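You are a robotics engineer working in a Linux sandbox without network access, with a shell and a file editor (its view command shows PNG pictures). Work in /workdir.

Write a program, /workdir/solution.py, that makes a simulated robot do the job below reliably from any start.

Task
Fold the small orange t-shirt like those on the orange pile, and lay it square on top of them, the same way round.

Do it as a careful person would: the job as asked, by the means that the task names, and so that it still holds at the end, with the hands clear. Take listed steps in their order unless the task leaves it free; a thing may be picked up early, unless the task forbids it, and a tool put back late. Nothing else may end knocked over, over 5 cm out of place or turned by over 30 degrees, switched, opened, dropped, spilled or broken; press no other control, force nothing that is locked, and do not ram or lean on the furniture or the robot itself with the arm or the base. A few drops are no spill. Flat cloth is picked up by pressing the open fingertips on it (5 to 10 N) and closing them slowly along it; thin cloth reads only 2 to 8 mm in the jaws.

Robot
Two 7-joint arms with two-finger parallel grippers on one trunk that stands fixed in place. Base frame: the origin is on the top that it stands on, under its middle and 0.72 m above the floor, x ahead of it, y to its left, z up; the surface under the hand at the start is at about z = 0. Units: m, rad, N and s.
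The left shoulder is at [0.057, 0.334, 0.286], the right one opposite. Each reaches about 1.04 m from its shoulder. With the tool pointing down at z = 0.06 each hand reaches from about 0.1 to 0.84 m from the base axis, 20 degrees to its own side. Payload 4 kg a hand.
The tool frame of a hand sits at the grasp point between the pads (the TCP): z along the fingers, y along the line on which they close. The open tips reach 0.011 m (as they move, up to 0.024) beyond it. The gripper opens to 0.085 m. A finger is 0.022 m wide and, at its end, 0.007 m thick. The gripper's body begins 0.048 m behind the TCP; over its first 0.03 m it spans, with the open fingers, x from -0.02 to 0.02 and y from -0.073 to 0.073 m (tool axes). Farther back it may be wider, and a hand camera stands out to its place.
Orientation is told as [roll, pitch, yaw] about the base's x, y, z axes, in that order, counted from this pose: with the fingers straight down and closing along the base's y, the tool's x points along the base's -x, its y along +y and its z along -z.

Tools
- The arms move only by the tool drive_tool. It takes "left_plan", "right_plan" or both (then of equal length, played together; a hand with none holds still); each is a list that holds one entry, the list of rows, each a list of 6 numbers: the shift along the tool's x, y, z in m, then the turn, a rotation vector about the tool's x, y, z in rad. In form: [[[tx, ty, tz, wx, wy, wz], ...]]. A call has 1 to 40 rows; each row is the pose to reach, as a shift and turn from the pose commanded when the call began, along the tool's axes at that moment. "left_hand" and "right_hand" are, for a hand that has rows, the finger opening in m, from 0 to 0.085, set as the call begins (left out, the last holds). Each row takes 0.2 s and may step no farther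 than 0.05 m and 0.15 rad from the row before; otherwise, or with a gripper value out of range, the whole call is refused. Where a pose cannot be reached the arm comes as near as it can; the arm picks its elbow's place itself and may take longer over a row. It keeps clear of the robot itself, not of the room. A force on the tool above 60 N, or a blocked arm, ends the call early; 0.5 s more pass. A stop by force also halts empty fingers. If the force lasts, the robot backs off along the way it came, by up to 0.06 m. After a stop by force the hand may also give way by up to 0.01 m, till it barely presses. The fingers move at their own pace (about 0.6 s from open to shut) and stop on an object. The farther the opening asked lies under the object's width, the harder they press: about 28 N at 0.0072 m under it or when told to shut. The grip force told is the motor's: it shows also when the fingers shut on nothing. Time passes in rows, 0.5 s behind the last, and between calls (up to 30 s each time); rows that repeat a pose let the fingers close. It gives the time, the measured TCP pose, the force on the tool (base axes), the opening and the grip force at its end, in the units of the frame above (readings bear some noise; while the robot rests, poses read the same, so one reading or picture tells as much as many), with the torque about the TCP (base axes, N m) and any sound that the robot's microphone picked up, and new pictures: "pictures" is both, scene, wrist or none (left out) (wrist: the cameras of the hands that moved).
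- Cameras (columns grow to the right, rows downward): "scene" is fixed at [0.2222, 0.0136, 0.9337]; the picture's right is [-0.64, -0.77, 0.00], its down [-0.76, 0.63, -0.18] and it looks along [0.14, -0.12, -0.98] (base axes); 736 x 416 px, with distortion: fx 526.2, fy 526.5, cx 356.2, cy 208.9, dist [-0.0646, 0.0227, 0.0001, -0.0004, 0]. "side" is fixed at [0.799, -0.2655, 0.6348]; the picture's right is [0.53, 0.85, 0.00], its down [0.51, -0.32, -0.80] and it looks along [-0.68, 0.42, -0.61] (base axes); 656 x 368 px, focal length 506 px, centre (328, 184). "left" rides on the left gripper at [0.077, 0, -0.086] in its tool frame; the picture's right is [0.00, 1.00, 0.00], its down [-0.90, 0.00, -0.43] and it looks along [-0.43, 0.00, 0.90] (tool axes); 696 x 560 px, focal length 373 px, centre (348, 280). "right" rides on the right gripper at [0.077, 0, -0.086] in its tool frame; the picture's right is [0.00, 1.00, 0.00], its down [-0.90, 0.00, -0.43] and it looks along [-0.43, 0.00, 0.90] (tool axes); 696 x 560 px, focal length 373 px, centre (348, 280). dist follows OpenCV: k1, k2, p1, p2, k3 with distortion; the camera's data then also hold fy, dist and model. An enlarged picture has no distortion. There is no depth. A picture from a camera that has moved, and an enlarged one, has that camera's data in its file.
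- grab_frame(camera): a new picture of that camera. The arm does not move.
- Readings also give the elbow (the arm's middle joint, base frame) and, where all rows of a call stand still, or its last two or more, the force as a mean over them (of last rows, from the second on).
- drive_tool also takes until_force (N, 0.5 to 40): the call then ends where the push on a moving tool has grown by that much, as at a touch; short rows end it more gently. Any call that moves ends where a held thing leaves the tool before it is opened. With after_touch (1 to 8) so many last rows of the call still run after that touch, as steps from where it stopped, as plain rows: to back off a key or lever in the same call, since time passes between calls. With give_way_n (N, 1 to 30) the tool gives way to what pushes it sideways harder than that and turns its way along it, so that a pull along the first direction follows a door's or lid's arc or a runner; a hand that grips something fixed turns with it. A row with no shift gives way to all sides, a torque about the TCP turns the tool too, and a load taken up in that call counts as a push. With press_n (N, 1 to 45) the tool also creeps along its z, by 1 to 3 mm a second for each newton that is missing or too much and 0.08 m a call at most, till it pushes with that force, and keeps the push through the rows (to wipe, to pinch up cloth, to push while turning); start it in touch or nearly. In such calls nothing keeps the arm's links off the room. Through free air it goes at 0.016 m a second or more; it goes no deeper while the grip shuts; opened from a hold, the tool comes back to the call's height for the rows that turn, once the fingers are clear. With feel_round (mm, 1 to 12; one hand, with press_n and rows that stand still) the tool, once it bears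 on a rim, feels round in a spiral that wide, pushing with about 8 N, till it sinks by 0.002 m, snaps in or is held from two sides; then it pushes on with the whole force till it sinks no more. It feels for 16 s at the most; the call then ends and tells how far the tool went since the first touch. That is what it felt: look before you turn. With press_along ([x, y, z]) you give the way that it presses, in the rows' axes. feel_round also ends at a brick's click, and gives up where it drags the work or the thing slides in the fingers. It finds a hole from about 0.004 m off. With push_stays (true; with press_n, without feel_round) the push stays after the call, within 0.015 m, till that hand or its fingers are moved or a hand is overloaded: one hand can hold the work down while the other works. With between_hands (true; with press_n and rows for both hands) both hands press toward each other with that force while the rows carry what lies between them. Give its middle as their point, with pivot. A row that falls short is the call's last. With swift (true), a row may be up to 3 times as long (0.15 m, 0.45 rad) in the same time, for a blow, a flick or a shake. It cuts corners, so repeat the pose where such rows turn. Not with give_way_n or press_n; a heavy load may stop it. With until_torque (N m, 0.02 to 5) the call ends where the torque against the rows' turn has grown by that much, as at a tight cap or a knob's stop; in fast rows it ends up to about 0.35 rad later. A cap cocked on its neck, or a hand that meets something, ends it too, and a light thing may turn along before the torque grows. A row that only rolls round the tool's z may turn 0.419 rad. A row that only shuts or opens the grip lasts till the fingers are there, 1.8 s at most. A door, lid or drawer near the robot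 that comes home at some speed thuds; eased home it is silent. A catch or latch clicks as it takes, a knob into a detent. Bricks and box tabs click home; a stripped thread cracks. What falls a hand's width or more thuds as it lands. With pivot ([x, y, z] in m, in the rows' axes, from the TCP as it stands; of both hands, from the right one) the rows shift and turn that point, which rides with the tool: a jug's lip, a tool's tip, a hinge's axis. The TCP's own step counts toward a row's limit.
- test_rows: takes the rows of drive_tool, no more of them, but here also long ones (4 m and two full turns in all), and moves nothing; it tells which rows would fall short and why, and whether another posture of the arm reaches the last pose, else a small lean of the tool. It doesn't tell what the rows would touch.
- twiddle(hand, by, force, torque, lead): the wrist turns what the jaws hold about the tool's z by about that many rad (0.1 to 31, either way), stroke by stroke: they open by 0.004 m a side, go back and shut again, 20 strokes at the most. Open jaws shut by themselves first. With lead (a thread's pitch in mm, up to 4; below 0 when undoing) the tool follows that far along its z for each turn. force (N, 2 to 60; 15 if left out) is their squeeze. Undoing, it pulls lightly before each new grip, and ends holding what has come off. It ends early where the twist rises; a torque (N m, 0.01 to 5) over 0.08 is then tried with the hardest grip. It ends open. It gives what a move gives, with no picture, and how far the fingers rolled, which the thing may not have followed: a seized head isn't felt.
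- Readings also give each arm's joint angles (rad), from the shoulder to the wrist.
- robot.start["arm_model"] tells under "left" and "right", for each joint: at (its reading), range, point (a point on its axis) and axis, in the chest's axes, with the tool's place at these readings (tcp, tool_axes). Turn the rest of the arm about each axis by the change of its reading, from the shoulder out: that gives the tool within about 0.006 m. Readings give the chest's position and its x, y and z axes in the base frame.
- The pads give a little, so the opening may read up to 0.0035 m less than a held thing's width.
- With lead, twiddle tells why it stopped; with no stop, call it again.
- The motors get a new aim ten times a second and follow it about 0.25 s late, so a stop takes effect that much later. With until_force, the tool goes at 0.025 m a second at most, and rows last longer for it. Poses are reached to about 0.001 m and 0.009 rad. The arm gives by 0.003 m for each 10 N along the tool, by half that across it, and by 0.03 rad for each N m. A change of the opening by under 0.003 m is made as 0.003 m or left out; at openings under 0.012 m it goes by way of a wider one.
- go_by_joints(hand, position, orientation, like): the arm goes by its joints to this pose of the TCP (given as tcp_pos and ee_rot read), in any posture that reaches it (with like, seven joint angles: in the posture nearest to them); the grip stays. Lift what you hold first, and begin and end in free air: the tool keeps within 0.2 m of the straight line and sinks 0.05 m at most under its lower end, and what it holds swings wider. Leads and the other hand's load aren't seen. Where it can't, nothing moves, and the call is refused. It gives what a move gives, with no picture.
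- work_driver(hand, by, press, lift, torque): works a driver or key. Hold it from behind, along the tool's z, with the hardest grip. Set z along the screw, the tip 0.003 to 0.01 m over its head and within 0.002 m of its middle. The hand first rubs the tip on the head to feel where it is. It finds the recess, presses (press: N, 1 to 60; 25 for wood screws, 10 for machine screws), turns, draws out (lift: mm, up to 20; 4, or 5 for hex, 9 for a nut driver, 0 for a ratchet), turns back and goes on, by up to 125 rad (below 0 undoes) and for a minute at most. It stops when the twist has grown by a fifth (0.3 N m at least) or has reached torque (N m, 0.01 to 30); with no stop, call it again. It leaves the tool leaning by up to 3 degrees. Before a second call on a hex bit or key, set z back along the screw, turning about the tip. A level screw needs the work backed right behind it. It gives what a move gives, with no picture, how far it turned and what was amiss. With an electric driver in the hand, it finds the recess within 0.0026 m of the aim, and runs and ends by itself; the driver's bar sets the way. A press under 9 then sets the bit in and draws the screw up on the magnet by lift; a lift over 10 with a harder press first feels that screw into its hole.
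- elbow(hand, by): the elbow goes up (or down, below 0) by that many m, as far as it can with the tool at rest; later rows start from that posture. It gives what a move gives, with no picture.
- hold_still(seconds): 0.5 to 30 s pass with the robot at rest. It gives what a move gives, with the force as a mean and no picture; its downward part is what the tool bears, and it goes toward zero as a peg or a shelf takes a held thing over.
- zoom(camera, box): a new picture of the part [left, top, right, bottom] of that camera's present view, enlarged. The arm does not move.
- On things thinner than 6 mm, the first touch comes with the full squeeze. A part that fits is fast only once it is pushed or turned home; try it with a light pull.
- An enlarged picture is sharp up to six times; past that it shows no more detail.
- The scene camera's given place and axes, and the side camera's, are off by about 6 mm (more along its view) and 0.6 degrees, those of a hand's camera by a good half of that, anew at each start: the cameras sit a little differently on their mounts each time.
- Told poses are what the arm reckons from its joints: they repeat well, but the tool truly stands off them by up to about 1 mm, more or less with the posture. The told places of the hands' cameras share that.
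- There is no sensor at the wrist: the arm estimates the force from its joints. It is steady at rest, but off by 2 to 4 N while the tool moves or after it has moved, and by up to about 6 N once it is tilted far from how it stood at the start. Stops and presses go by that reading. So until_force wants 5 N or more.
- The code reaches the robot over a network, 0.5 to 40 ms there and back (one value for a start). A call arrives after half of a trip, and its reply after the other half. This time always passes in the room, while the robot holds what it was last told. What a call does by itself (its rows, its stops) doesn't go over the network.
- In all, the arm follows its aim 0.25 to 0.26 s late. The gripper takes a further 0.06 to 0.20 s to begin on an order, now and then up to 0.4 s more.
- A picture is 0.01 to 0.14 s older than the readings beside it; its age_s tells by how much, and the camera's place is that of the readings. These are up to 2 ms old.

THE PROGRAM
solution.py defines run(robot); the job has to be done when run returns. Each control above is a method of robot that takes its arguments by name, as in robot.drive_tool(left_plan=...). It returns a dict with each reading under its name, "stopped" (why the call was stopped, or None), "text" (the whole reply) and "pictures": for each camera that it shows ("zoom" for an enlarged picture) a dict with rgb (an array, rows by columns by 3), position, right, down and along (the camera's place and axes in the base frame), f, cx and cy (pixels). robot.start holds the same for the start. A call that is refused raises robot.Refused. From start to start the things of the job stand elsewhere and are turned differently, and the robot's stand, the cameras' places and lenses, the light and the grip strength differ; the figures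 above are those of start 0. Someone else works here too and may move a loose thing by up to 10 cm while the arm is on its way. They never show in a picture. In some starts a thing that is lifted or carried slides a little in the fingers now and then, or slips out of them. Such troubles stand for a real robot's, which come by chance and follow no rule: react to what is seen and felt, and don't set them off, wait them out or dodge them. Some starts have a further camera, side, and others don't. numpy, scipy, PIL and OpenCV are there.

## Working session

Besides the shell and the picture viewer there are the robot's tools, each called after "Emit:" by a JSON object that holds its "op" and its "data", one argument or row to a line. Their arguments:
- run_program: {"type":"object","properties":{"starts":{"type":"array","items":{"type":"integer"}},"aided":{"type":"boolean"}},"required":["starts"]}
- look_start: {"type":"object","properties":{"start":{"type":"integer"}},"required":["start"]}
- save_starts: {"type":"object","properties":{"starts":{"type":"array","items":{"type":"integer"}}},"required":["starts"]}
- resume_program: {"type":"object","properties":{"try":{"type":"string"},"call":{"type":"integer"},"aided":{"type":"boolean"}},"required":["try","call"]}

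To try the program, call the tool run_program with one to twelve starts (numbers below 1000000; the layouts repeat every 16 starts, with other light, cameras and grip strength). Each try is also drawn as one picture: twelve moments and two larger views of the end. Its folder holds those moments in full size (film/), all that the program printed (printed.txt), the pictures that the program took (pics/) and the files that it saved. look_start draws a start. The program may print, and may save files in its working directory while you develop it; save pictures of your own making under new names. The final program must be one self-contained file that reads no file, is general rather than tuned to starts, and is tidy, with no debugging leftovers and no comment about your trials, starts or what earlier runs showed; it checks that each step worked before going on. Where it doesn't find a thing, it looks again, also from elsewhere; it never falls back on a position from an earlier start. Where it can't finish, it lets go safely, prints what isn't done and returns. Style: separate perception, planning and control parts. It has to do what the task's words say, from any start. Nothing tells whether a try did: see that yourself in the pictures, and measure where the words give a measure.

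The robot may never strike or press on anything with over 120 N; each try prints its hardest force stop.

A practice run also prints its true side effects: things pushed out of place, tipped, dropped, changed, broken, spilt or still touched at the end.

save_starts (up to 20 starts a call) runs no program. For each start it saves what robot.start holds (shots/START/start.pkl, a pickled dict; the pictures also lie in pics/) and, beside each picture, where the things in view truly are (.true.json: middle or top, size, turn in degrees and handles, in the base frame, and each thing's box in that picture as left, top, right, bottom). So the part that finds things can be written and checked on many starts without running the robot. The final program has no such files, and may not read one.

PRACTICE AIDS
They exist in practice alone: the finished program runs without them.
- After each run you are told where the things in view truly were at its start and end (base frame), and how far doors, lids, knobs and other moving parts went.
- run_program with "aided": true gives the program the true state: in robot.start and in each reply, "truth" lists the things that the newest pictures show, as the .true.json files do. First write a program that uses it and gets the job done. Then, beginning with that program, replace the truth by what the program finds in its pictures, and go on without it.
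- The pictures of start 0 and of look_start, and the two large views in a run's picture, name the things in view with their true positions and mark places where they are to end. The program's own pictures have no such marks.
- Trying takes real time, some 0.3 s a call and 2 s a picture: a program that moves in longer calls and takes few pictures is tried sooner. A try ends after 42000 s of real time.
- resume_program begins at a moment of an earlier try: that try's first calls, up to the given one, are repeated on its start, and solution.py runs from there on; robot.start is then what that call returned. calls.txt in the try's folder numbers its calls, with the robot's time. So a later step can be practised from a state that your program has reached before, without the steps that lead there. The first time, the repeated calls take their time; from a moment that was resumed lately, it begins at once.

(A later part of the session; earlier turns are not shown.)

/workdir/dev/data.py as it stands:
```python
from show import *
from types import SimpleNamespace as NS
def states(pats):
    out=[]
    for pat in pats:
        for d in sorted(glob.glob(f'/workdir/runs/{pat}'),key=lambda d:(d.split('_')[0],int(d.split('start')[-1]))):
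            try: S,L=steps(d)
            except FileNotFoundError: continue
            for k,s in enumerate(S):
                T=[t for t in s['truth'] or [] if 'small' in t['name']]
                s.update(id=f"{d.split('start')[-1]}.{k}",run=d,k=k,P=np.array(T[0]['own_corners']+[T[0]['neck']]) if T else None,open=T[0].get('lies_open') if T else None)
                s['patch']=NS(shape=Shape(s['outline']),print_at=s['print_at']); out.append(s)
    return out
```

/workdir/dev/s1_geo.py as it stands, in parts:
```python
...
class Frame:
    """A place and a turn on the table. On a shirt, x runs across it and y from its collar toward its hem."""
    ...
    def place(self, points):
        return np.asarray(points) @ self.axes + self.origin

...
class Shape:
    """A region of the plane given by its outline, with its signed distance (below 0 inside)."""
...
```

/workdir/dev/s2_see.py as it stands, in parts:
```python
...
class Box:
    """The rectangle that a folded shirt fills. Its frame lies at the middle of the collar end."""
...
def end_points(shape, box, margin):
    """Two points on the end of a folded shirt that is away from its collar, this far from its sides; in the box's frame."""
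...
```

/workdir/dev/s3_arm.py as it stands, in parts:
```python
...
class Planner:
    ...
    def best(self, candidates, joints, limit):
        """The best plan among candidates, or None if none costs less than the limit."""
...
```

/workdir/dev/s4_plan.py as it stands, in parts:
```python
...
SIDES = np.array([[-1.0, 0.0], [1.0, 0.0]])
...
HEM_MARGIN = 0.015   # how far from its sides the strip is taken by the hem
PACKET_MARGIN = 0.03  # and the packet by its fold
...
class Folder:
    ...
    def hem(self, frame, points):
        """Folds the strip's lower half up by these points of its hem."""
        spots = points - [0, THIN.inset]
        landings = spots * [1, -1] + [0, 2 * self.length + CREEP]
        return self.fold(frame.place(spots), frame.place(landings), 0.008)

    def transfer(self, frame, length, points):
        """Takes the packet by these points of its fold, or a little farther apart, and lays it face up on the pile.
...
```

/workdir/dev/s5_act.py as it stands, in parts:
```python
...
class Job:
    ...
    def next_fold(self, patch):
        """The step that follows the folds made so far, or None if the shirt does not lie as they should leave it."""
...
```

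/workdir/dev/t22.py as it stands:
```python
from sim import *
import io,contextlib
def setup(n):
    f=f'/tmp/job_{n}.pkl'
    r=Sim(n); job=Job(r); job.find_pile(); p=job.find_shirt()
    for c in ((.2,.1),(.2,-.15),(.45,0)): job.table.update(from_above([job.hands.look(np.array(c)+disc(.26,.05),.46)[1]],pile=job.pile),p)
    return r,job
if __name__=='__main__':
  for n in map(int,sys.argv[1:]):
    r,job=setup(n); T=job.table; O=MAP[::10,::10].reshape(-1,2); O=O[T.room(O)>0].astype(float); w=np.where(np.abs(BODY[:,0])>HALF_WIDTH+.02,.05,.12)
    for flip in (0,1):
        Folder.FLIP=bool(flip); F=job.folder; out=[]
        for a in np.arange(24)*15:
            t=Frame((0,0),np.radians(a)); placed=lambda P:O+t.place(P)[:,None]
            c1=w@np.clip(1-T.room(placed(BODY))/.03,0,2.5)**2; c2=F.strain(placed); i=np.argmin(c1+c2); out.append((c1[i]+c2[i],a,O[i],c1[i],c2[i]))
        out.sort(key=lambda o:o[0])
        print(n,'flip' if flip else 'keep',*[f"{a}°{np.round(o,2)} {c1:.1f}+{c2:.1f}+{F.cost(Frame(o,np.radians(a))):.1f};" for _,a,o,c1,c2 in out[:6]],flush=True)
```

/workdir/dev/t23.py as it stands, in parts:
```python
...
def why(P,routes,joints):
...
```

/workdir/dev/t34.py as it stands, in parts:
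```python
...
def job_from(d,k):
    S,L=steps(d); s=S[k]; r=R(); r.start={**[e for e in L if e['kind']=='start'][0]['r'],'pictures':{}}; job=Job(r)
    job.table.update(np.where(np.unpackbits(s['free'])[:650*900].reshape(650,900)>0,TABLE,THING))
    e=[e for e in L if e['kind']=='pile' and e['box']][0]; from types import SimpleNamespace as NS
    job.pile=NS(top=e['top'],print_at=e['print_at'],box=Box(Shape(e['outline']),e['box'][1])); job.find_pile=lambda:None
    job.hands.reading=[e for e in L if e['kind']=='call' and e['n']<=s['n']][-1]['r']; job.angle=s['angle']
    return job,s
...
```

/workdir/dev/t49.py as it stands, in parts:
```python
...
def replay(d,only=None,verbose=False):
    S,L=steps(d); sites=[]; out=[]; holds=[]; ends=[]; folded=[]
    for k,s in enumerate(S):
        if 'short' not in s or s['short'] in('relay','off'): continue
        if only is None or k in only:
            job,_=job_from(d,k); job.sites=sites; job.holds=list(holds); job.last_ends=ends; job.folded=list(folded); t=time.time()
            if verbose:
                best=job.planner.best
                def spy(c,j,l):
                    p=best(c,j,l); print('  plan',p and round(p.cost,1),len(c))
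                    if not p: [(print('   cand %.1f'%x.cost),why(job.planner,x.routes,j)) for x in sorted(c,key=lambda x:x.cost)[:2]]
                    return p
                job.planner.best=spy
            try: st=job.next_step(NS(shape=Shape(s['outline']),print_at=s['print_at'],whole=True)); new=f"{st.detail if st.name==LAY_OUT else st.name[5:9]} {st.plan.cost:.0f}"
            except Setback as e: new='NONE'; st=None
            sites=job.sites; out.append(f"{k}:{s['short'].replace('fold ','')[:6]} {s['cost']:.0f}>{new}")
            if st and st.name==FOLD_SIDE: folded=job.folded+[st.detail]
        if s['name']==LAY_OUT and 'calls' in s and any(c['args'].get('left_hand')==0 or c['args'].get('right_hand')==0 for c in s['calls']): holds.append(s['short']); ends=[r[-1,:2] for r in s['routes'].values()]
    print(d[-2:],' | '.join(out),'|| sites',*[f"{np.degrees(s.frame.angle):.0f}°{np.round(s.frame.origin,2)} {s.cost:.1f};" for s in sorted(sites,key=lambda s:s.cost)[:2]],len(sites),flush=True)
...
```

```bash
cd /workdir/dev; export OMP_NUM_THREADS=1 OPENBLAS_NUM_THREADS=1; cat t33.py; cat > t64.py <<'E'
from t49 import *
d='../runs/018_start1013'
job,s=job_from(d,11); sh=Shape(s['outline']); b=Box(sh,job.angle); print(b.width,b.length,b.filled,b.sticks_out,job.pile.box.width, s['print_at'], b.frame.origin, np.degrees(b.frame.angle))
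replay(d,[9,11,16,17],True)
E
python t64.py
```

```text
from t23 import *
from data import states
def job_at(s):
    n=int(s['run'].split('start')[-1]); L=load(s['run']); st=start(n) if os.path.exists(f'/workdir/shots/{n}') else None
    class R: pass
    r=R(); r.start={**[e for e in L if e['kind']=='start'][0]['r'],'pictures':{}}; job=Job(r)
    job.table.update(np.where(np.unpackbits(s['free'])[:650*900].reshape(650,900)>0,TABLE,THING))
    e=[e for e in L if e['kind']=='pile' and e['box']][0]; from types import SimpleNamespace as NS
    job.pile=NS(top=e['top'],print_at=e['print_at'],box=Box(Shape(e['outline']),e['box'][1])); job.find_pile=lambda:None
    job.hands.reading=[e for e in L if e['kind']=='call' and e['n']<=s['n']][-1]['r']; job.angle=s['angle']
    return job
if __name__=='__main__':
  for s in states(['012*']):
    if s['id'] in sys.argv[1:]:
        job=job_at(s); best=job.planner.best
        def spy(c,j):
            p=best(c,j)
            if not p: [why(job.planner,x.routes,j) for x in c]
            return p
        job.planner.best=spy
        b=Box(s['patch'].shape,job.angle); print(s['id'],'box %.3f %.3f filled %.2f out %.3f'%(b.width,b.length,b.filled,b.sticks_out),b.frame.origin.round(2),np.degrees(b.frame.angle).round())
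        name,plan=job.next_fold(s['patch']); print('  ->',name,plan and plan.cost)
0.18400000000000016 0.4370000000000004 1.0 0.00830853749589669 0.18200000000000016 None [ 0.12072234 -0.26848508] -37.40871304654001
  plan 0.7 2
  plan 1.6 2
  plan None 4
   cand 0.0
    left 6 ['0.0+15.2+0.0 q4:0.50@40/45', '255.3+176.6+0.0 q7:0.02@25/45']
    right 9 ['5.0+0.0+0.0 q1:0.02@12/45', '0.6+0.0+0.0 q4:0.08@8/45']
    pair 162.9 gap -0.064@22 lean [[0.3, 0.1, 0.3, 0.3, 0.5, 0.6], [0.1, 0.1, 0.0, 0.0, 0.0, 0.0]]
   cand 0.0
    right 9 ['1.5+4.0+0.0 q7:0.02@50/80', '0.7+0.0+0.0 q4:0.12@63/80']
    left 6 ['0.0+1.0+0.0 q7:0.26@58/80', '699.3+87.5+0.0 q7:0.02@36/80']
    pair 89.7 gap -0.039@2 lean [[0.2, 0.1, 0.1, 0.1, 0.3, 0.3, 0.4, 0.5], [0.4, 0.2, 0.1, 0.2, 0.8, 0.8, 0.9, 0.8]]
  plan None 4
   cand 0.0
    left 6 ['0.0+15.2+0.0 q4:0.50@9/45', '282.8+180.6+0.0 q7:0.02@23/45']
    right 12 ['1.9+0.0+0.0 q3:0.02@22/45', '0.7+0.0+0.0 q4:0.07@9/45']
    pair 165.0 gap -0.065@12 lean [[0.3, 0.1, 0.3, 0.3, 0.5, 0.6], [0.1, 0.1, 0.0, 0.0, 0.0, 0.0]]
   cand 0.0
    right 9 ['1.5+4.0+0.0 q7:0.02@50/82', '1.2+0.0+0.0 q7:0.06@0/82']
    left 6 ['0.0+0.9+0.0 q7:0.24@59/82', '769.9+91.5+0.0 q6:0.02@39/82']
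    pair 143.9 gap -0.061@2 lean [[0.3, 0.2, 0.1, 0.1, 0.2, 0.3, 0.4, 0.5, 0.0], [0.4, 0.3, 0.2, 0.1, 0.5, 0.7, 0.8, 0.9, 0.8]]
  plan 8.2 4
  plan 3.3 2
  plan 10.7 2
  plan 0.7 2
  plan None 4
   cand 0.0
    left 0 ['23.4+16.4+129.1 q4:0.02@3/51', '23.4+84.5+129.1 q4:0.02@3/51']
    right 12 ['0.1+0.0+0.0 q4:0.20@42/51', '0.9+0.0+0.0 q7:0.09@31/51']
   cand 0.0
    right 0 ['1.5+4.0+125.7 q7:0.02@25/51', '0.5+0.0+125.7 q4:0.11@34/51']
    left 12 ['0.1+0.9+0.0 q7:0.21@28/51', '0.0+0.4+0.0 q4:0.27@2/51']
  plan None 4
   cand 0.0
    left 0 ['31.9+16.4+64.7 q4:0.02@3/49', '31.8+84.5+64.7 q4:0.02@3/49']
    right 12 ['0.1+0.0+0.0 q4:0.20@40/49', '0.8+0.0+0.0 q7:0.10@29/49']
   cand 0.0
    right 0 ['1.5+4.0+74.1 q7:0.02@7/52', '0.5+0.0+74.1 q4:0.10@37/52']
    left 0 ['54.8+1.3+0.0 q4:0.02@3/52', '52.3+1.3+0.0 q4:0.02@3/52']
  plan None 4
   cand 0.0
    left 0 ['14.3+16.0+14.4 q4:0.02@3/51', '14.4+84.0+14.4 q4:0.02@3/51']
    right 12 ['0.2+0.0+0.0 q4:0.19@42/51', '0.9+0.0+0.0 q7:0.09@31/51']
   cand 0.0
    right 12 ['1.5+4.0+14.3 q7:0.02@6/53', '0.5+0.0+14.3 q4:0.11@36/53']
    left 12 ['0.1+0.9+0.0 q7:0.21@30/53', '0.0+0.4+0.0 q6:0.54@0/53']
    pair 21.8 gap 0.009@52 lean [[0.1, 0.1, 0.3, 0.3, 0.4, 0.5], [0.3, 0.6, 0.8, 0.8, 0.9, 0.8]]
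  plan 7.0 4
  plan 5.7 2
  plan 9.0 2
  plan 0.7 2
  plan None 4
   cand 0.0
    left 6 ['0.0+15.1+0.0 q4:0.51@42/47', '254.6+193.6+0.0 q7:0.02@27/47']
    right 7 ['20.5+0.0+0.0 q7:0.02@12/47', '0.6+0.0+0.0 q4:0.08@8/47']
    pair 166.4 gap -0.065@12 lean [[0.3, 0.1, 0.3, 0.3, 0.5, 0.6], [0.1, 0.1, 0.0, 0.0, 0.0, 0.0]]
   cand 0.0
    right 11 ['0.9+4.0+0.0 q4:0.12@62/79', '0.4+0.0+0.0 q4:0.11@62/79']
    left 6 ['0.0+0.9+0.0 q7:0.25@57/79', '762.4+99.4+0.0 q6:0.02@35/79']
    pair 40.2 gap -0.018@58 lean [[0.1, 0.1, 0.1, 0.1, 0.3, 0.3, 0.4, 0.5], [0.3, 0.2, 0.1, 0.2, 0.8, 0.8, 0.9, 0.8]]
  plan None 4
   cand 0.0
    left 0 ['63.4+16.4+66.7 q4:0.02@3/52', '63.3+84.5+66.7 q4:0.02@3/52']
    right 12 ['0.2+0.0+0.0 q4:0.19@43/52', '0.9+0.0+0.0 q7:0.09@32/52']
   cand 0.0
    right 0 ['1.4+4.0+68.4 q7:0.03@31/54', '0.5+0.0+68.4 q4:0.11@37/54']
    left 0 ['31.4+1.4+0.0 q4:0.02@3/54', '31.1+1.4+0.0 q4:0.02@3/54']
  plan None 4
   cand 0.0
    left 2 ['0.0+15.4+14.4 q4:0.29@4/53', '0.0+83.5+14.4 q4:0.29@4/53']
    right 12 ['0.1+0.0+0.0 q4:0.20@44/53', '0.8+0.0+0.0 q7:0.11@33/53']
    pair 151.4 gap -0.055@50 lean [[0.1, 0.6, 0.3, 0.3, 0.5, 0.6], [0.4, 0.0, 0.0, 0.0, 0.0, 0.0]]
   cand 0.0
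    right 12 ['0.7+4.0+21.6 q4:0.08@35/52', '0.5+0.0+21.6 q4:0.10@37/52']
    left 12 ['0.1+0.9+0.0 q7:0.21@29/52', '0.0+0.4+0.0 q6:0.54@0/52']
    pair 28.6 gap 0.014@38 lean [[0.2, 0.0, 0.3, 0.3, 0.4, 0.5], [0.2, 0.5, 0.8, 0.8, 0.9, 0.8]]
  plan None 4
   cand 0.0
    left 0 ['65.4+16.4+250.2 q4:0.02@2/49', '65.3+84.5+250.2 q4:0.02@2/49']
    right 12 ['0.1+0.0+0.0 q4:0.20@40/49', '0.8+0.0+0.0 q7:0.10@29/49']
   cand 0.0
    right 0 ['0.9+3.8+250.2 q4:0.07@38/53', '0.5+0.0+250.2 q4:0.11@36/53']
    left 0 ['51.6+1.3+0.0 q4:0.02@2/53', '51.3+1.4+0.0 q4:0.02@3/53']
  plan None 4
   cand 0.0
    left 0 ['66.6+16.4+10.8 q4:0.02@2/49', '66.5+84.5+10.8 q4:0.02@2/49']
    right 12 ['0.2+0.0+0.0 q4:0.19@40/49', '0.8+0.0+0.0 q7:0.10@29/49']
   cand 0.0
    right 12 ['1.4+3.8+21.4 q4:0.07@38/53', '0.5+0.0+21.4 q4:0.11@36/53']
    left 0 ['68.1+2.7+0.0 q4:0.02@2/53', '63.7+3.4+0.0 q4:0.02@2/53']
  plan 8.2 4
  plan 3.7 2
  plan 1.3 2
  plan 1.1 2
  plan None 4
   cand 0.0
    left 0 ['46.2+16.4+161.4 q4:0.02@3/47', '46.1+84.5+161.4 q4:0.02@3/47']
    right 12 ['0.2+0.0+0.0 q4:0.19@38/47', '0.9+0.0+0.0 q7:0.09@27/47']
   cand 0.0
    right 0 ['0.7+4.0+161.4 q4:0.08@36/51', '0.5+0.0+161.4 q4:0.10@36/51']
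    left 0 ['49.9+1.3+0.0 q4:0.02@3/51', '49.6+1.4+0.0 q4:0.02@3/51']
  plan None 4
   cand 0.0
    left 6 ['0.0+15.1+0.0 q7:0.42@12/56', '256.8+155.6+0.0 q7:0.02@36/56']
    right 6 ['211.5+16.4+0.0 q7:0.02@21/56', '0.3+0.0+0.0 q4:0.14@47/56']
    pair 158.8 gap -0.067@20 lean [[0.2, 0.1, 0.1, 0.3, 0.3, 0.5, 0.6], [0.2, 0.1, 0.1, 0.0, 0.0, 0.0, 0.0]]
   cand 0.0
    right 12 ['0.7+4.0+0.0 q4:0.08@54/69', '0.4+0.0+0.0 q4:0.11@52/69']
    left 6 ['0.2+0.8+0.0 q7:0.17@46/69', '1.4+161.6+0.0 q7:0.02@1/69']
    pair 39.9 gap -0.018@48 lean [[0.2, 0.1, 0.1, 0.2, 0.3, 0.4, 0.5, 0.0], [0.2, 0.2, 0.2, 0.6, 0.7, 0.8, 0.9, 0.8]]
  plan None 4
   cand 0.0
    left 0 ['28.1+16.5+0.0 q4:0.02@2/48', '253.9+156.4+0.0 q4:0.02@2/48']
    right 12 ['0.4+0.0+0.6 q4:0.15@8/48', '0.4+0.0+0.6 q4:0.12@8/48']
   cand 0.0
    right 10 ['1.3+4.0+0.0 q7:0.04@50/73', '0.8+0.0+0.0 q4:0.11@56/73']
    left 6 ['23.5+1.3+0.5 q4:0.02@2/73', '499.3+1.3+0.5 q4:0.02@2/73']
    pair 64.9 gap -0.018@52 lean [[0.3, 0.1, 0.1, 0.1, 0.3, 0.3, 0.5, 0.5], [0.1, 0.3, 0.1, 0.5, 0.8, 0.8, 0.9, 0.8]]
  plan 7.8 4
  plan 2.6 2
  plan 4.1 2
  plan 11.6 2
  plan 8.2 4
  plan 2.1 2
  plan 1.6 2
  plan 0.7 2
  plan None 4
   cand 0.0
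    left 6 ['0.0+15.1+0.0 q4:0.50@37/42', '261.2+177.5+0.0 q7:0.02@22/42']
    right 12 ['0.5+0.0+0.0 q4:0.10@9/42', '0.5+0.0+0.0 q4:0.10@9/42']
    pair 98.5 gap -0.044@38 lean [[0.3, 0.1, 0.2, 0.3, 0.6, 0.5], [0.1, 0.1, 0.1, 0.0, 0.0, 0.0]]
   cand 0.0
    right 6 ['0.9+4.0+0.0 q4:0.11@68/85', '37.9+0.1+0.0 q3:0.02@61/85']
    left 6 ['0.6+0.9+0.0 q6:0.11@3/85', '772.2+97.2+0.1 q7:0.02@40/85']
    pair 60.9 gap -0.026@0 lean [[0.2, 0.3, 0.1, 0.1, 0.2, 0.3, 0.4, 0.5, 0.0], [0.4, 0.3, 0.2, 0.1, 0.6, 0.7, 0.8, 0.9, 0.8]]
  plan 8.1 4
  plan 1.7 2
  plan 7.0 2
  plan None 2
   cand 0.0
    right 12 ['0.5+0.0+0.0 q4:0.10@19/26', '0.5+0.0+0.0 q4:0.11@19/26']
    left 0 ['0.0+0.0+46.1 q4:0.35@18/26', '0.0+0.0+46.1 q7:0.30@18/26']
   cand 0.0
    left 0 []
    right 0 ['0.0+0.0+48.8 q7:0.40@26/27', '0.0+0.0+48.8 q6:0.63@1/27']
  plan 8.6 4
  plan 5.9 2
  plan None 2
   cand 0.0
    right 12 ['0.0+0.0+26.2 q4:0.29@5/27', '0.0+0.0+26.2 q4:0.29@5/27']
    left 12 ['0.1+28.0+1.7 q6:0.21@0/27', '0.1+28.0+1.7 q6:0.23@0/27']
    pair 54.9 gap 0.029@0 lean [[0.0, 0.0, 0.0, 0.0], [0.6, 0.0, 0.0, 0.0]]
   cand 1.6
    left 0 ['0.0+0.6+89.1 q4:0.45@1/28', '0.0+0.6+34.7 q4:0.45@0/28']
    right 0 ['42.1+44.8+18.7 q4:0.02@0/28', '43.2+45.4+18.7 q4:0.02@2/28']
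  plan None 4
   cand 0.0
    left 6 ['0.0+15.1+0.0 q4:0.45@9/44', '40.2+86.7+0.0 q7:0.02@0/44']
    right 12 ['0.8+0.0+0.0 q4:0.10@9/44', '0.5+0.0+0.0 q4:0.10@9/44']
    pair 105.9 gap -0.046@40 lean [[0.3, 0.1, 0.3, 0.3, 0.5, 0.6], [0.1, 0.1, 0.0, 0.0, 0.0, 0.0]]
   cand 0.0
    right 8 ['1.5+4.0+0.0 q7:0.02@50/85', '1.5+0.0+0.0 q7:0.02@0/85']
    left 6 ['0.2+1.0+0.0 q6:0.18@4/85', '763.4+100.7+0.0 q6:0.02@4/85']
    pair 139.9 gap -0.059@2 lean [[0.1, 0.2, 0.1, 0.1, 0.2, 0.3, 0.4, 0.5, 0.0], [0.5, 0.3, 0.2, 0.1, 0.5, 0.7, 0.8, 0.9, 0.8]]
  plan None 4
   cand 0.0
    left 0 ['252.4+16.5+169.1 q4:0.02@2/48', '238.3+84.7+169.1 q4:0.02@2/48']
    right 12 ['0.2+0.0+0.0 q4:0.19@39/48', '0.9+0.0+0.0 q7:0.09@28/48']
   cand 0.0
    right 0 ['1.5+4.0+169.1 q7:0.02@27/53', '0.5+0.0+169.1 q4:0.11@36/53']
    left 0 ['80.5+1.3+0.0 q4:0.02@2/53', '80.3+1.4+0.0 q4:0.02@2/53']
  plan None 4
   cand 0.0
    left 4 ['20.2+15.8+0.0 q4:0.02@2/48', '256.0+176.6+0.0 q7:0.02@28/48']
    right 12 ['0.3+0.0+0.5 q4:0.15@8/48', '0.4+0.0+0.5 q4:0.13@8/48']
    pair 118.8 gap -0.045@44 lean [[0.3, 0.2, 0.3, 0.3, 0.5, 0.6], [0.1, 0.1, 0.0, 0.0, 0.0, 0.0]]
   cand 0.0
    right 8 ['1.0+4.0+0.0 q4:0.12@61/78', '1.2+0.0+0.0 q7:0.06@2/78']
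    left 2 ['27.8+1.3+0.5 q4:0.02@2/78', '584.9+2.5+0.5 q4:0.02@2/78']
    pair 71.7 gap -0.019@58 lean [[0.3, 0.0, 0.1, 0.1, 0.3, 0.3, 0.4, 0.5], [0.1, 0.4, 0.1, 0.4, 0.8, 0.8, 0.9, 0.8]]
  plan None 4
   cand 0.0
    left 0 ['60.7+16.5+0.0 q4:0.02@2/49', '259.8+156.4+0.0 q4:0.02@2/49']
    right 12 ['0.5+0.0+0.8 q4:0.11@6/49', '0.4+0.0+0.8 q4:0.13@6/49']
   cand 0.0
    right 9 ['1.5+4.0+0.0 q1:0.02@69/73', '0.6+0.0+0.0 q4:0.11@58/73']
    left 0 ['32.8+1.8+0.8 q4:0.02@2/73', '1113.1+3.6+0.8 q4:0.02@2/73']
  plan 8.8 4
  plan 4.9 2
  plan 6.1 2
  plan 15.1 2
  plan None 4
   cand 0.0
    left 6 ['0.0+15.1+0.0 q7:0.37@12/56', '259.6+155.6+0.0 q7:0.02@36/56']
    right 6 ['211.5+36.2+0.0 q7:0.02@21/56', '0.3+0.0+0.0 q4:0.14@47/56']
    pair 160.4 gap -0.067@54 lean [[0.1, 0.1, 0.1, 0.3, 0.3, 0.5, 0.6], [0.3, 0.1, 0.1, 0.0, 0.0, 0.0, 0.0]]
   cand 0.0
    right 12 ['0.7+4.0+0.0 q4:0.08@50/67', '0.5+0.0+0.0 q4:0.11@50/67']
    left 6 ['0.1+0.8+0.0 q7:0.19@44/67', '2.1+146.3+0.0 q7:0.02@1/67']
    pair 41.0 gap -0.018@42 lean [[0.2, 0.1, 0.1, 0.3, 0.3, 0.4, 0.5], [0.2, 0.1, 0.2, 0.8, 0.8, 0.9, 0.8]]
  plan 15.5 4
  plan 7.6 4
  plan None 2
   cand 0.0
    left 0 ['0.0+0.4+50.0 q4:0.55@32/38', '0.0+0.4+50.0 q4:0.56@32/38']
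    right 12 ['0.0+0.0+0.0 q4:0.49@7/38', '0.0+0.0+0.0 q7:0.34@3/38']
   cand 0.0
    right 7 ['0.4+0.0+22.4 q4:0.12@7/37', '0.7+0.0+22.4 q4:0.07@7/37']
    left 12 ['0.0+0.3+0.0 q4:0.57@31/37', '0.0+0.3+0.0 q4:0.57@31/37']
    pair 23.5 gap 0.051@10 lean [[0.1, 0.0, 0.0, 0.0], [0.2, 0.1, 0.6, 0.6]]
  plan None 4
   cand 0.0
    left 0 ['116.5+15.9+131.0 q4:0.02@4/52', '90.8+84.1+131.0 q4:0.02@4/52']
    right 12 ['0.1+0.0+0.0 q4:0.20@43/52', '0.9+0.0+0.0 q7:0.09@32/52']
   cand 0.0
    right 0 ['1.5+4.0+86.2 q7:0.02@6/52', '0.5+0.0+86.2 q4:0.11@35/52']
    left 12 ['0.1+0.9+0.0 q7:0.20@29/52', '0.0+0.4+0.0 q6:0.56@0/52']
  plan None 4
   cand 0.0
    left 6 ['0.0+15.1+0.0 q4:0.51@36/41', '1.0+84.4+0.0 q7:0.02@0/41']
    right 12 ['0.5+0.0+0.0 q4:0.11@10/41', '0.5+0.0+0.0 q4:0.11@10/41']
    pair 144.9 gap -0.058@38 lean [[0.4, 0.1, 0.2, 0.3, 0.6, 0.5], [0.2, 0.1, 0.1, 0.0, 0.0, 0.0]]
   cand 0.0
    right 6 ['1.5+4.0+0.0 q7:0.02@56/86', '37.9+0.1+0.0 q7:0.02@15/86']
    left 0 ['76.5+1.2+0.0 q4:0.02@4/86', '770.8+83.9+4.3 q4:0.02@4/86']
  plan 7.8 4
  plan 2.5 2
  plan 10.5 2
  plan None 2
   cand 0.0
    right 12 ['0.5+0.0+0.0 q4:0.10@14/26', '0.4+0.0+0.0 q4:0.12@17/26']
    left 0 ['0.0+0.0+36.8 q4:0.36@18/26', '0.0+0.0+36.8 q4:0.35@18/26']
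   cand 0.0
    left 0 []
    right 0 ['0.0+0.0+36.8 q7:0.35@26/27', '0.0+0.0+36.8 q6:0.72@0/27']
  plan None 4
   cand 0.0
    left 0 ['60.8+16.4+243.5 q4:0.02@2/47', '60.8+84.5+243.5 q4:0.02@2/47']
    right 12 ['0.1+0.0+0.0 q4:0.20@38/47', '0.4+0.3+0.0 q4:0.14@38/47']
   cand 0.0
    right 0 ['0.8+3.8+249.3 q4:0.07@36/51', '0.5+0.0+249.3 q4:0.10@36/51']
    left 0 ['225.7+2.7+0.0 q4:0.02@2/51', '216.6+3.5+0.0 q4:0.02@2/51']
  plan None 4
   cand 0.0
    left 0 ['94.8+16.4+0.0 q4:0.02@2/54', '199.2+195.2+0.0 q4:0.02@2/54']
    right 12 ['0.4+0.0+28.0 q4:0.13@7/54', '0.2+0.0+28.0 q4:0.17@7/54']
   cand 0.0
    right 9 ['1.5+4.0+0.0 q7:0.02@42/74', '0.4+0.0+0.0 q4:0.11@57/74']
    left 0 ['45.9+1.5+23.5 q4:0.02@2/74', '1084.8+3.3+23.5 q4:0.02@2/74']
  plan 8.5 4
  plan None 2
   cand 0.0
    left 6 ['0.0+2.2+0.2 q7:0.31@16/38', '0.0+61.5+0.2 q4:0.55@34/38']
    right 11 ['0.0+0.0+0.0 q4:0.28@0/38', '0.1+0.0+0.0 q4:0.23@0/38']
    pair 115.4 gap -0.051@12 lean [[0.1, 0.4, 0.5, 0.6], [0.5, 0.1, 0.2, 0.1]]
   cand 0.9
    right 3 ['23.6+1.6+0.0 q4:0.02@6/41', '20.3+3.1+0.0 q4:0.02@7/41']
    left 12 ['0.0+0.0+0.0 q4:0.37@8/41', '0.0+0.0+0.0 q4:0.37@8/41']
    pair 55.5 gap -0.016@10 lean [[0.4, 0.1, 0.0, 0.0], [0.5, 0.1, 0.2, 0.3]]
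  plan None 4
   cand 0.0
    left 0 ['188.2+91.6+47.3 q4:0.02@3/47', '105.8+125.9+47.3 q4:0.02@2/47']
    right 12 ['0.5+0.0+0.0 q4:0.11@11/47', '0.6+5.3+0.0 q4:0.08@11/47']
   cand 0.0
    right 0 ['1.7+64.4+47.3 q7:0.02@37/51', '1.6+66.0+47.3 q7:0.04@0/51']
    left 12 ['0.1+1.6+0.0 q7:0.22@28/51', '0.0+0.4+0.0 q6:0.40@23/51']
  plan None 4
   cand 0.0
    left 0 ['242.7+16.5+99.8 q4:0.02@2/49', '229.7+84.7+99.8 q4:0.02@2/49']
    right 12 ['0.2+0.0+0.0 q4:0.19@40/49', '0.9+0.0+0.0 q7:0.09@29/49']
   cand 0.0
    right 0 ['1.0+3.8+99.8 q4:0.07@39/54', '0.5+0.0+99.8 q4:0.11@39/54']
    left 0 ['87.6+1.3+0.0 q4:0.02@2/54', '87.4+1.4+0.0 q4:0.02@2/54']
  plan 10.8 4
  plan None 2
   cand 0.5
    left 5 ['0.0+0.0+0.0 q7:0.26@0/37', '0.0+38.5+0.0 q4:0.44@33/37']
    right 8 ['0.0+62.5+0.3 q4:0.31@10/37', '0.0+62.5+0.3 q4:0.26@10/37']
    pair 137.5 gap -0.049@36 lean [[0.1, 0.3, 0.3, 0.4], [0.4, 0.2, 0.1, 0.0]]
   cand 0.9
    right 12 ['0.6+0.9+0.0 q4:0.08@10/38', '9.9+4.1+0.0 q7:0.02@26/38']
    left 0 ['1.4+57.1+0.0 q4:0.02@8/38', '4.1+54.6+0.0 q4:0.02@7/38']
  plan None 4
   cand 0.0
    left 6 ['0.0+15.1+0.0 q4:0.51@42/47', '254.5+176.6+0.0 q7:0.02@23/47']
    right 12 ['1.3+0.1+0.0 q4:0.06@12/47', '1.3+0.0+0.0 q4:0.07@12/47']
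    pair 164.6 gap -0.064@24 lean [[0.5, 0.1, 0.3, 0.3, 0.5, 0.6], [0.3, 0.1, 0.0, 0.0, 0.0, 0.0]]
   cand 0.0
    right 9 ['1.5+4.0+0.0 q7:0.02@55/81', '1.5+0.0+0.0 q7:0.02@1/81']
    left 6 ['0.0+1.0+0.0 q7:0.26@59/81', '761.5+123.7+0.0 q6:0.02@38/81']
    pair 146.5 gap -0.062@2 lean [[0.3, 0.1, 0.1, 0.1, 0.2, 0.3, 0.4, 0.5, 0.0], [0.3, 0.3, 0.2, 0.1, 0.5, 0.7, 0.8, 0.9, 0.8]]
  plan None 4
   cand 0.0
    left 6 ['0.0+15.1+0.0 q4:0.36@8/42', '8.9+83.7+0.0 q7:0.06@0/42']
    right 12 ['0.5+0.0+0.0 q4:0.09@11/42', '0.8+0.0+0.0 q4:0.06@11/42']
    pair 95.6 gap -0.043@40 lean [[0.4, 0.1, 0.2, 0.3, 0.6, 0.5], [0.2, 0.1, 0.1, 0.0, 0.0, 0.0]]
   cand 0.0
    right 12 ['1.7+3.9+0.0 q7:0.02@37/51', '11.4+0.0+0.0 q7:0.02@2/51']
    left 0 ['30.3+1.7+0.0 q6:0.02@4/51', '30.6+1.4+54.1 q6:0.02@4/51']
  plan None 4
   cand 0.0
    left 6 ['0.0+15.1+0.0 q4:0.51@37/42', '222.8+208.0+0.0 q7:0.02@22/42']
    right 12 ['0.5+0.0+0.0 q4:0.12@8/42', '0.6+0.1+0.0 q4:0.09@8/42']
    pair 103.8 gap -0.046@40 lean [[0.3, 0.1, 0.3, 0.3, 0.5, 0.6], [0.1, 0.1, 0.0, 0.0, 0.0, 0.0]]
   cand 0.0
    right 6 ['1.5+4.0+0.0 q7:0.02@50/83', '285.3+6.0+0.0 q7:0.02@34/83']
    left 6 ['0.6+0.9+0.0 q6:0.10@3/83', '778.4+84.3+0.1 q7:0.02@38/83']
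    pair 53.5 gap -0.023@0 lean [[0.2, 0.3, 0.1, 0.1, 0.2, 0.3, 0.4, 0.5, 0.0], [0.4, 0.3, 0.2, 0.2, 0.6, 0.7, 0.8, 0.9, 0.8]]
  plan None 4
   cand 0.0
    left 6 ['0.0+15.1+0.0 q6:0.46@2/48', '241.2+191.3+0.0 q7:0.02@28/48']
    right 12 ['0.5+0.0+0.0 q4:0.11@0/48', '0.5+0.3+0.0 q4:0.09@0/48']
    pair 94.1 gap -0.042@44 lean [[0.3, 0.1, 0.3, 0.3, 0.5, 0.6], [0.1, 0.1, 0.0, 0.0, 0.0, 0.0]]
   cand 0.0
    right 9 ['1.0+4.0+0.0 q4:0.12@59/76', '0.8+0.0+0.0 q4:0.11@59/76']
    left 6 ['0.2+0.9+0.0 q6:0.23@2/76', '683.6+64.3+0.0 q7:0.02@31/76']
    pair 43.2 gap -0.019@56 lean [[0.2, 0.1, 0.1, 0.0, 0.3, 0.3, 0.4, 0.5], [0.2, 0.3, 0.1, 0.4, 0.8, 0.8, 0.9, 0.8]]
  plan 8.3 4
  plan 1.7 2
  plan 12.0 2
  plan None 2
   cand 0.0
    left 0 []
    right 0 ['0.0+0.0+36.5 q7:0.35@13/33', '0.0+0.0+36.5 q6:0.55@1/33']
   cand 0.0
    right 12 ['0.5+0.0+0.0 q4:0.10@17/26', '0.5+0.0+0.0 q4:0.11@17/26']
    left 12 ['0.0+0.0+26.5 q4:0.25@18/26', '0.1+0.0+26.5 q4:0.23@18/26']
    pair 27.2 gap 0.080@20 lean [[0.0, 0.0, 0.2, 0.2], [0.0, 0.0, 0.0, 0.0]]
  plan None 4
   cand 0.0
    left 0 ['47.2+16.4+210.7 q4:0.02@2/52', '47.2+84.5+210.7 q4:0.02@2/52']
    right 12 ['0.1+0.0+0.0 q4:0.20@43/52', '0.9+0.0+0.0 q7:0.10@32/52']
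   cand 0.0
    right 0 ['1.5+4.0+207.5 q7:0.02@25/53', '0.5+0.0+207.5 q4:0.11@36/53']
    left 12 ['0.1+0.9+0.0 q7:0.20@30/53', '0.0+0.4+0.0 q4:0.41@3/53']
  plan None 4
   cand 0.0
    left 0 ['61.2+16.5+0.0 q4:0.02@3/51', '276.0+187.9+0.0 q4:0.02@3/51']
    right 0 ['0.2+0.0+45.6 q4:0.16@42/51', '0.3+0.0+45.6 q4:0.14@42/51']
   cand 0.0
    right 9 ['1.5+4.0+0.0 q7:0.02@45/73', '0.7+0.0+0.0 q4:0.11@56/73']
    left 0 ['64.4+1.7+45.6 q4:0.02@2/73', '702.1+46.4+45.6 q4:0.02@2/73']
  plan None 4
   cand 0.0
    left 6 ['0.0+15.1+0.0 q4:0.50@41/46', '223.5+196.7+0.0 q7:0.02@25/46']
    right 12 ['1.6+0.0+0.0 q7:0.03@14/46', '0.8+0.0+0.0 q4:0.06@11/46']
    pair 112.7 gap -0.049@42 lean [[0.4, 0.1, 0.3, 0.3, 0.5, 0.6], [0.2, 0.1, 0.0, 0.0, 0.0, 0.0]]
   cand 0.0
    right 9 ['1.0+4.0+0.0 q4:0.12@61/78', '1.3+0.0+0.0 q7:0.05@2/78']
    left 6 ['0.0+1.0+0.0 q7:0.26@56/78', '783.7+117.3+0.0 q7:0.02@34/78']
    pair 93.9 gap -0.041@2 lean [[0.3, 0.1, 0.1, 0.0, 0.3, 0.3, 0.4, 0.5], [0.3, 0.3, 0.1, 0.3, 0.8, 0.8, 0.9, 0.8]]
  plan None 4
   cand 0.0
    left 0 ['30.0+15.7+194.1 q4:0.02@4/54', '16.6+84.1+194.1 q4:0.02@4/54']
    right 12 ['0.2+0.0+0.0 q4:0.19@45/54', '1.0+0.0+0.0 q7:0.07@34/54']
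   cand 0.0
    right 0 ['1.2+3.9+157.5 q4:0.07@38/53', '0.5+0.0+157.5 q4:0.11@36/53']
    left 12 ['0.1+0.8+0.0 q7:0.20@30/53', '0.0+0.4+0.0 q6:0.58@0/53']
  plan None 4
   cand 0.0
    left 6 ['0.6+15.2+0.0 q4:0.08@12/54', '52.6+87.3+0.0 q7:0.02@1/54']
    right 0 ['1.3+145.4+43.7 q7:0.02@18/54', '2.8+101.5+43.7 q7:0.02@41/54']
   cand 0.0
    right 12 ['1.5+4.0+0.0 q7:0.02@47/85', '0.5+4.4+0.0 q4:0.11@68/85']
    left 0 ['0.5+113.8+59.6 q7:0.11@73/85', '677.9+113.7+59.6 q6:0.02@40/85']
  plan None 4
   cand 0.0
    left 6 ['5.0+15.6+0.0 q4:0.02@8/54', '72.9+87.3+0.0 q7:0.02@1/54']
    right 0 ['6.3+83.9+16.8 q7:0.02@17/54', '0.6+84.5+16.8 q4:0.09@0/54']
   cand 0.0
    right 12 ['1.2+4.1+0.0 q4:0.07@67/82', '0.6+0.0+0.0 q4:0.09@69/82']
    left 0 ['1.3+104.3+53.9 q7:0.02@70/82', '680.4+104.3+53.9 q7:0.02@40/82']
  plan None 4
   cand 0.0
    left 0 ['0.0+87.0+50.2 q4:0.41@6/43', '0.1+87.0+50.2 q7:0.22@34/43']
    right 12 ['0.1+0.0+0.0 q4:0.20@34/43', '0.1+4.0+0.0 q4:0.20@34/43']
   cand 0.0
    right 0 ['1.7+86.9+50.2 q7:0.02@39/48', '0.7+87.1+50.2 q4:0.07@33/48']
    left 12 ['0.1+4.7+0.0 q7:0.22@25/48', '0.0+0.4+0.0 q4:0.37@6/48']
  plan None 4
   cand 0.0
    left 0 ['0.0+121.0+268.1 q4:0.25@0/46', '0.0+136.9+268.1 q7:0.25@37/46']
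    right 12 ['0.4+0.0+0.0 q4:0.12@11/46', '0.4+2.0+0.0 q4:0.12@11/46']
   cand 0.0
    right 0 ['0.8+137.9+268.1 q4:0.07@35/50', '0.8+121.0+268.1 q4:0.07@35/50']
    left 12 ['0.2+2.8+0.0 q7:0.17@27/50', '0.0+0.4+0.0 q6:0.47@21/50']
  plan None 4
   cand 0.0
    left 6 ['0.0+15.1+0.0 q4:0.51@53/58', '253.5+193.6+0.0 q7:0.02@33/58']
    right 6 ['211.5+48.5+0.0 q7:0.02@22/58', '2.9+0.0+0.0 q7:0.02@45/58']
    pair 162.5 gap -0.067@56 lean [[0.2, 0.1, 0.1, 0.3, 0.3, 0.5, 0.6], [0.2, 0.1, 0.1, 0.0, 0.0, 0.0, 0.0]]
   cand 0.0
    right 12 ['0.7+4.0+0.0 q4:0.08@56/71', '0.4+0.0+0.0 q4:0.11@54/71']
    left 6 ['0.1+0.9+0.0 q7:0.23@48/71', '1.2+175.6+0.0 q7:0.02@1/71']
    pair 40.5 gap -0.018@46 lean [[0.2, 0.1, 0.1, 0.2, 0.3, 0.4, 0.5, 0.0], [0.2, 0.2, 0.1, 0.5, 0.7, 0.8, 0.9, 0.8]]
  plan None 4
   cand 0.0
    left 0 ['0.0+107.0+118.1 q4:0.36@8/46', '0.0+107.1+118.1 q7:0.26@37/46']
    right 12 ['0.3+0.0+0.0 q4:0.16@37/46', '0.2+1.3+0.0 q4:0.20@0/46']
   cand 0.0
    right 0 ['1.7+106.9+118.1 q7:0.02@39/52', '0.7+106.9+118.1 q4:0.07@37/52']
    left 12 ['0.0+1.6+0.0 q7:0.25@30/52', '0.0+0.4+0.0 q6:0.49@23/52']
  plan 7.7 4
  plan 8.5 2
  plan 6.0 2
  plan 0.7 2
  plan 13.2 4
  plan None 4
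   cand 0.0
    left 0 ['0.0+97.6+95.3 q4:0.36@7/45', '0.0+126.2+95.3 q7:0.33@25/45']
    right 12 ['0.2+0.0+0.0 q4:0.18@10/45', '0.2+2.3+0.0 q4:0.18@10/45']
   cand 0.0
    right 0 ['1.7+126.0+95.3 q7:0.02@42/50', '0.7+97.5+95.3 q4:0.07@35/50']
    left 12 ['0.0+3.3+0.0 q7:0.27@28/50', '0.0+0.4+0.0 q4:0.45@8/50']
  plan None 4
   cand 0.0
    left 6 ['0.3+15.1+0.0 q4:0.15@13/55', '260.8+204.6+0.0 q7:0.02@35/55']
    right 0 ['1.8+53.9+0.6 q7:0.02@14/55', '0.3+53.7+0.6 q4:0.14@46/55']
   cand 0.0
    right 12 ['1.1+4.0+0.0 q7:0.07@59/82', '0.5+0.5+0.0 q4:0.12@65/82']
    left 0 ['0.2+77.1+19.8 q7:0.18@59/82', '677.6+101.1+19.8 q6:0.02@41/82']
  plan 7.4 4
  plan None 2
   cand 0.3
    left 0 ['16.0+54.7+2.5 q6:0.02@3/37', '15.1+54.7+3.7 q6:0.02@3/37']
    right 12 ['0.7+8.7+0.0 q4:0.07@7/37', '1.4+0.2+0.0 q4:0.06@7/37']
   cand 1.1
    right 0 ['44.1+40.0+17.3 q4:0.02@6/41', '44.0+40.0+89.1 q4:0.02@6/41']
    left 12 ['0.0+0.0+0.0 q7:0.40@37/41', '0.0+0.3+0.0 q4:0.42@30/41']
  plan None 4
   cand 0.0
    left 0 ['181.2+16.6+0.0 q4:0.02@2/51', '254.6+182.6+0.0 q4:0.02@2/51']
    right 0 ['0.3+0.0+47.8 q4:0.15@42/51', '0.3+0.0+47.8 q4:0.14@8/51']
   cand 0.0
    right 9 ['0.9+4.0+0.0 q7:0.11@54/77', '0.6+0.0+0.0 q4:0.11@60/77']
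    left 0 ['62.3+1.5+47.8 q4:0.02@3/77', '1095.6+2.3+47.8 q4:0.02@3/77']
  plan None 4
   cand 0.0
    left 0 ['107.4+16.4+0.0 q4:0.02@2/55', '196.1+196.0+0.0 q4:0.02@1/55']
    right 0 ['0.6+0.0+45.6 q4:0.09@7/55', '0.4+0.0+45.6 q4:0.12@7/55']
   cand 0.0
    right 10 ['1.2+4.0+0.0 q7:0.05@49/72', '0.5+0.0+0.0 q4:0.11@55/72']
    left 0 ['30.0+1.7+37.0 q4:0.02@3/72', '1125.7+2.1+37.0 q4:0.02@3/72']
  plan 8.3 4
  plan 4.3 2
  plan 5.0 2
  plan 0.6 2
  plan 9.9 96
  plan 7.0 2
  plan 5.3 2
  plan 8.1 4
  plan 8.0 2
  plan None 2
   cand 0.0
    right 12 ['0.2+0.0+16.0 q4:0.18@5/23', '0.2+0.0+16.0 q4:0.17@5/23']
    left 12 ['0.0+4.0+0.0 q4:0.75@16/23', '0.0+12.8+0.0 q6:0.65@0/23']
    pair 20.2 gap 0.102@10 lean [[0.0, 0.0, 0.0, 0.0], [0.4, 0.0, 0.0, 0.0]]
   cand 1.2
    left 12 ['0.0+0.2+24.1 q4:0.57@0/25', '0.0+0.2+24.1 q4:0.56@0/25']
    right 12 ['8.0+12.0+0.0 q4:0.02@4/25', '20.0+0.7+0.0 q4:0.02@3/25']
    pair 45.2 gap 0.044@10 lean [[0.4, 0.1, 0.0, 0.0], [0.6, 0.4, 0.2, 0.2]]
  plan 57.5 12
  plan 0.3 2
  plan 2.9 2
  plan 8.3 4
  plan 7.7 2
  plan None 2
   cand 0.0
    right 12 ['0.4+0.0+22.0 q4:0.13@6/21', '0.4+0.0+22.0 q4:0.13@6/21']
    left 12 ['0.0+1.6+0.0 q4:0.69@14/21', '0.0+18.7+0.0 q6:0.67@0/21']
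    pair 24.2 gap 0.109@0 lean [[0.1, 0.0, 0.0, 0.0], [0.1, 0.0, 0.0, 0.0]]
   cand 0.9
    left 0 ['0.0+0.2+33.5 q4:0.47@0/26', '0.0+0.2+33.5 q4:0.46@1/26']
    right 12 ['0.8+1.9+0.0 q4:0.05@7/26', '1.0+0.3+0.0 q4:0.03@7/26']
  plan 39.5 48
13 9:a side 2>a si 2 | 11:tip 0>tip 10 | 16:hem 45>hem 58 | 17:collar 33>collar 39 || sites 322°[ 0.12 -0.3 ] 18.3; 68°[ 0.6  -0.34] 20.1; 6
```

```bash
cd /workdir/dev; export OMP_NUM_THREADS=1 OPENBLAS_NUM_THREADS=1; cat > t64.py <<'E'
"""t64.py dir step: next_fold in detail"""
from t49 import *
d=sys.argv[1]; k=int(sys.argv[2])
job,s=job_from(d,k); sh=Shape(s['outline']); b=Box(sh,job.angle); print(b.width,b.length,b.filled,b.sticks_out,job.pile.box.width, s['print_at'], b.frame.origin, np.degrees(b.frame.angle))
job.folded=[1,-1]; best=job.planner.best
def spy(c,j,l):
    p=best(c,j,l); print('  plan',p and round(p.cost,1),len(c))
    if not p: [why(job.planner,x.routes,j) for x in sorted(c,key=lambda x:x.cost)[:2]]
    return p
job.planner.best=spy
st=job.next_fold(NS(shape=sh,print_at=None,whole=True)); print(st and st.name)
job.planner.best=best
for dy in (0,.02,.04,.06,.1):
    F=Frame(b.frame.place([0,dy]),b.frame.angle); f=job.folder
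    p=f.hem(F,end_points(sh,b,HEM_MARGIN)); t=f.transfer(F,f.length,SIDES*(f.width/2-PACKET_MARGIN)+[0,f.length]); print(dy,p and round(p.cost,1),t and round(t.cost,1))
E
python t64.py ../runs/018_start1013 11; grep -n "def why" -A14 t23.py
```

```text
0.18400000000000016 0.4370000000000004 1.0 0.00830853749589669 0.18200000000000016 None [ 0.12072234 -0.26848508] -37.40871304654001
  plan None 2
    left 10 ['0.0+2.3+2.3 q4:0.30@6/35', '0.0+0.4+2.3 q4:0.29@6/35']
    right 0 ['0.4+0.0+46.9 q4:0.11@24/35', '0.4+1.4+46.9 q4:0.12@24/35']
    right 12 ['0.7+0.0+1.9 q4:0.07@24/37', '0.5+0.0+1.9 q4:0.10@24/37']
    left 0 ['0.0+0.0+46.9 q6:0.42@36/37', '0.0+1.7+46.9 q7:0.36@0/37']
fold the hem up
0 None 8.0
0.02 None 8.0
0.04 None 8.0
0.06 None 7.2
0.1 None 7.2
10:def why(P,routes,joints):
11-    st=[P.leaning(dict(zip(routes,ways)),k==0) for k,ways in enumerate(zip(*routes.values()))]
12-    st=P.rising(st[0])[::-1]+st+P.rising(st[-1]); routes={h:[s[h] for s in st] for h in routes}; rows=in_rows({h:r[:1]+r for h,r in routes.items()}); ch=[]
13-    for h in routes:
14-        o=P.options(h,rows[h],joints[h],30); ch.append(o); txt=[]
15-        for flip in (0,np.pi):
16-            fl=[w.but(yaw=w.yaw+flip) for w in rows[h]]; q=P.arms[h].postures(fl[0])
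17-            if len(q):
18-                tr,c=P.arms[h].follow(q,fl); e=P.posture_cost(h,tr)[0]; i=np.argmin(c+e); lim=P.arms[h].limits; room=np.minimum(tr[i]-lim[:,0],lim[:,1]-tr[i]); k,j=np.unravel_index(np.argmin(room),room.shape)
19-                txt.append(f"{c[i]:.1f}+{e[i]:.1f}+{P.clutter(fl):.1f} q{j+1}:{room.min():.2f}@{k}/{len(fl)}")
20-        print('   ',h,len(o),txt)
21-    if all(ch) and len(ch)==2:
22-        c,g=min(((a[0]+b[0]+crowding(least_gap(*a[3],*b[3]).min()),least_gap(*a[3],*b[3])) for a,b in itertools.product(*ch)),key=lambda x:x[0]); print('    pair %.1f gap %.3f@%d'%(c,g.min(),2*g.argmin()),'lean',[np.round([norm(w.lean) for w in r],1).tolist()[2::3] for r in routes.values()])
23-if __name__=='__main__':
24-    for n,a,o in ((0,0,(.26,-.26)),(0,180,(.28,.24)),(9,0,(.22,-.26)),(2,90,(.52,.1))):
```

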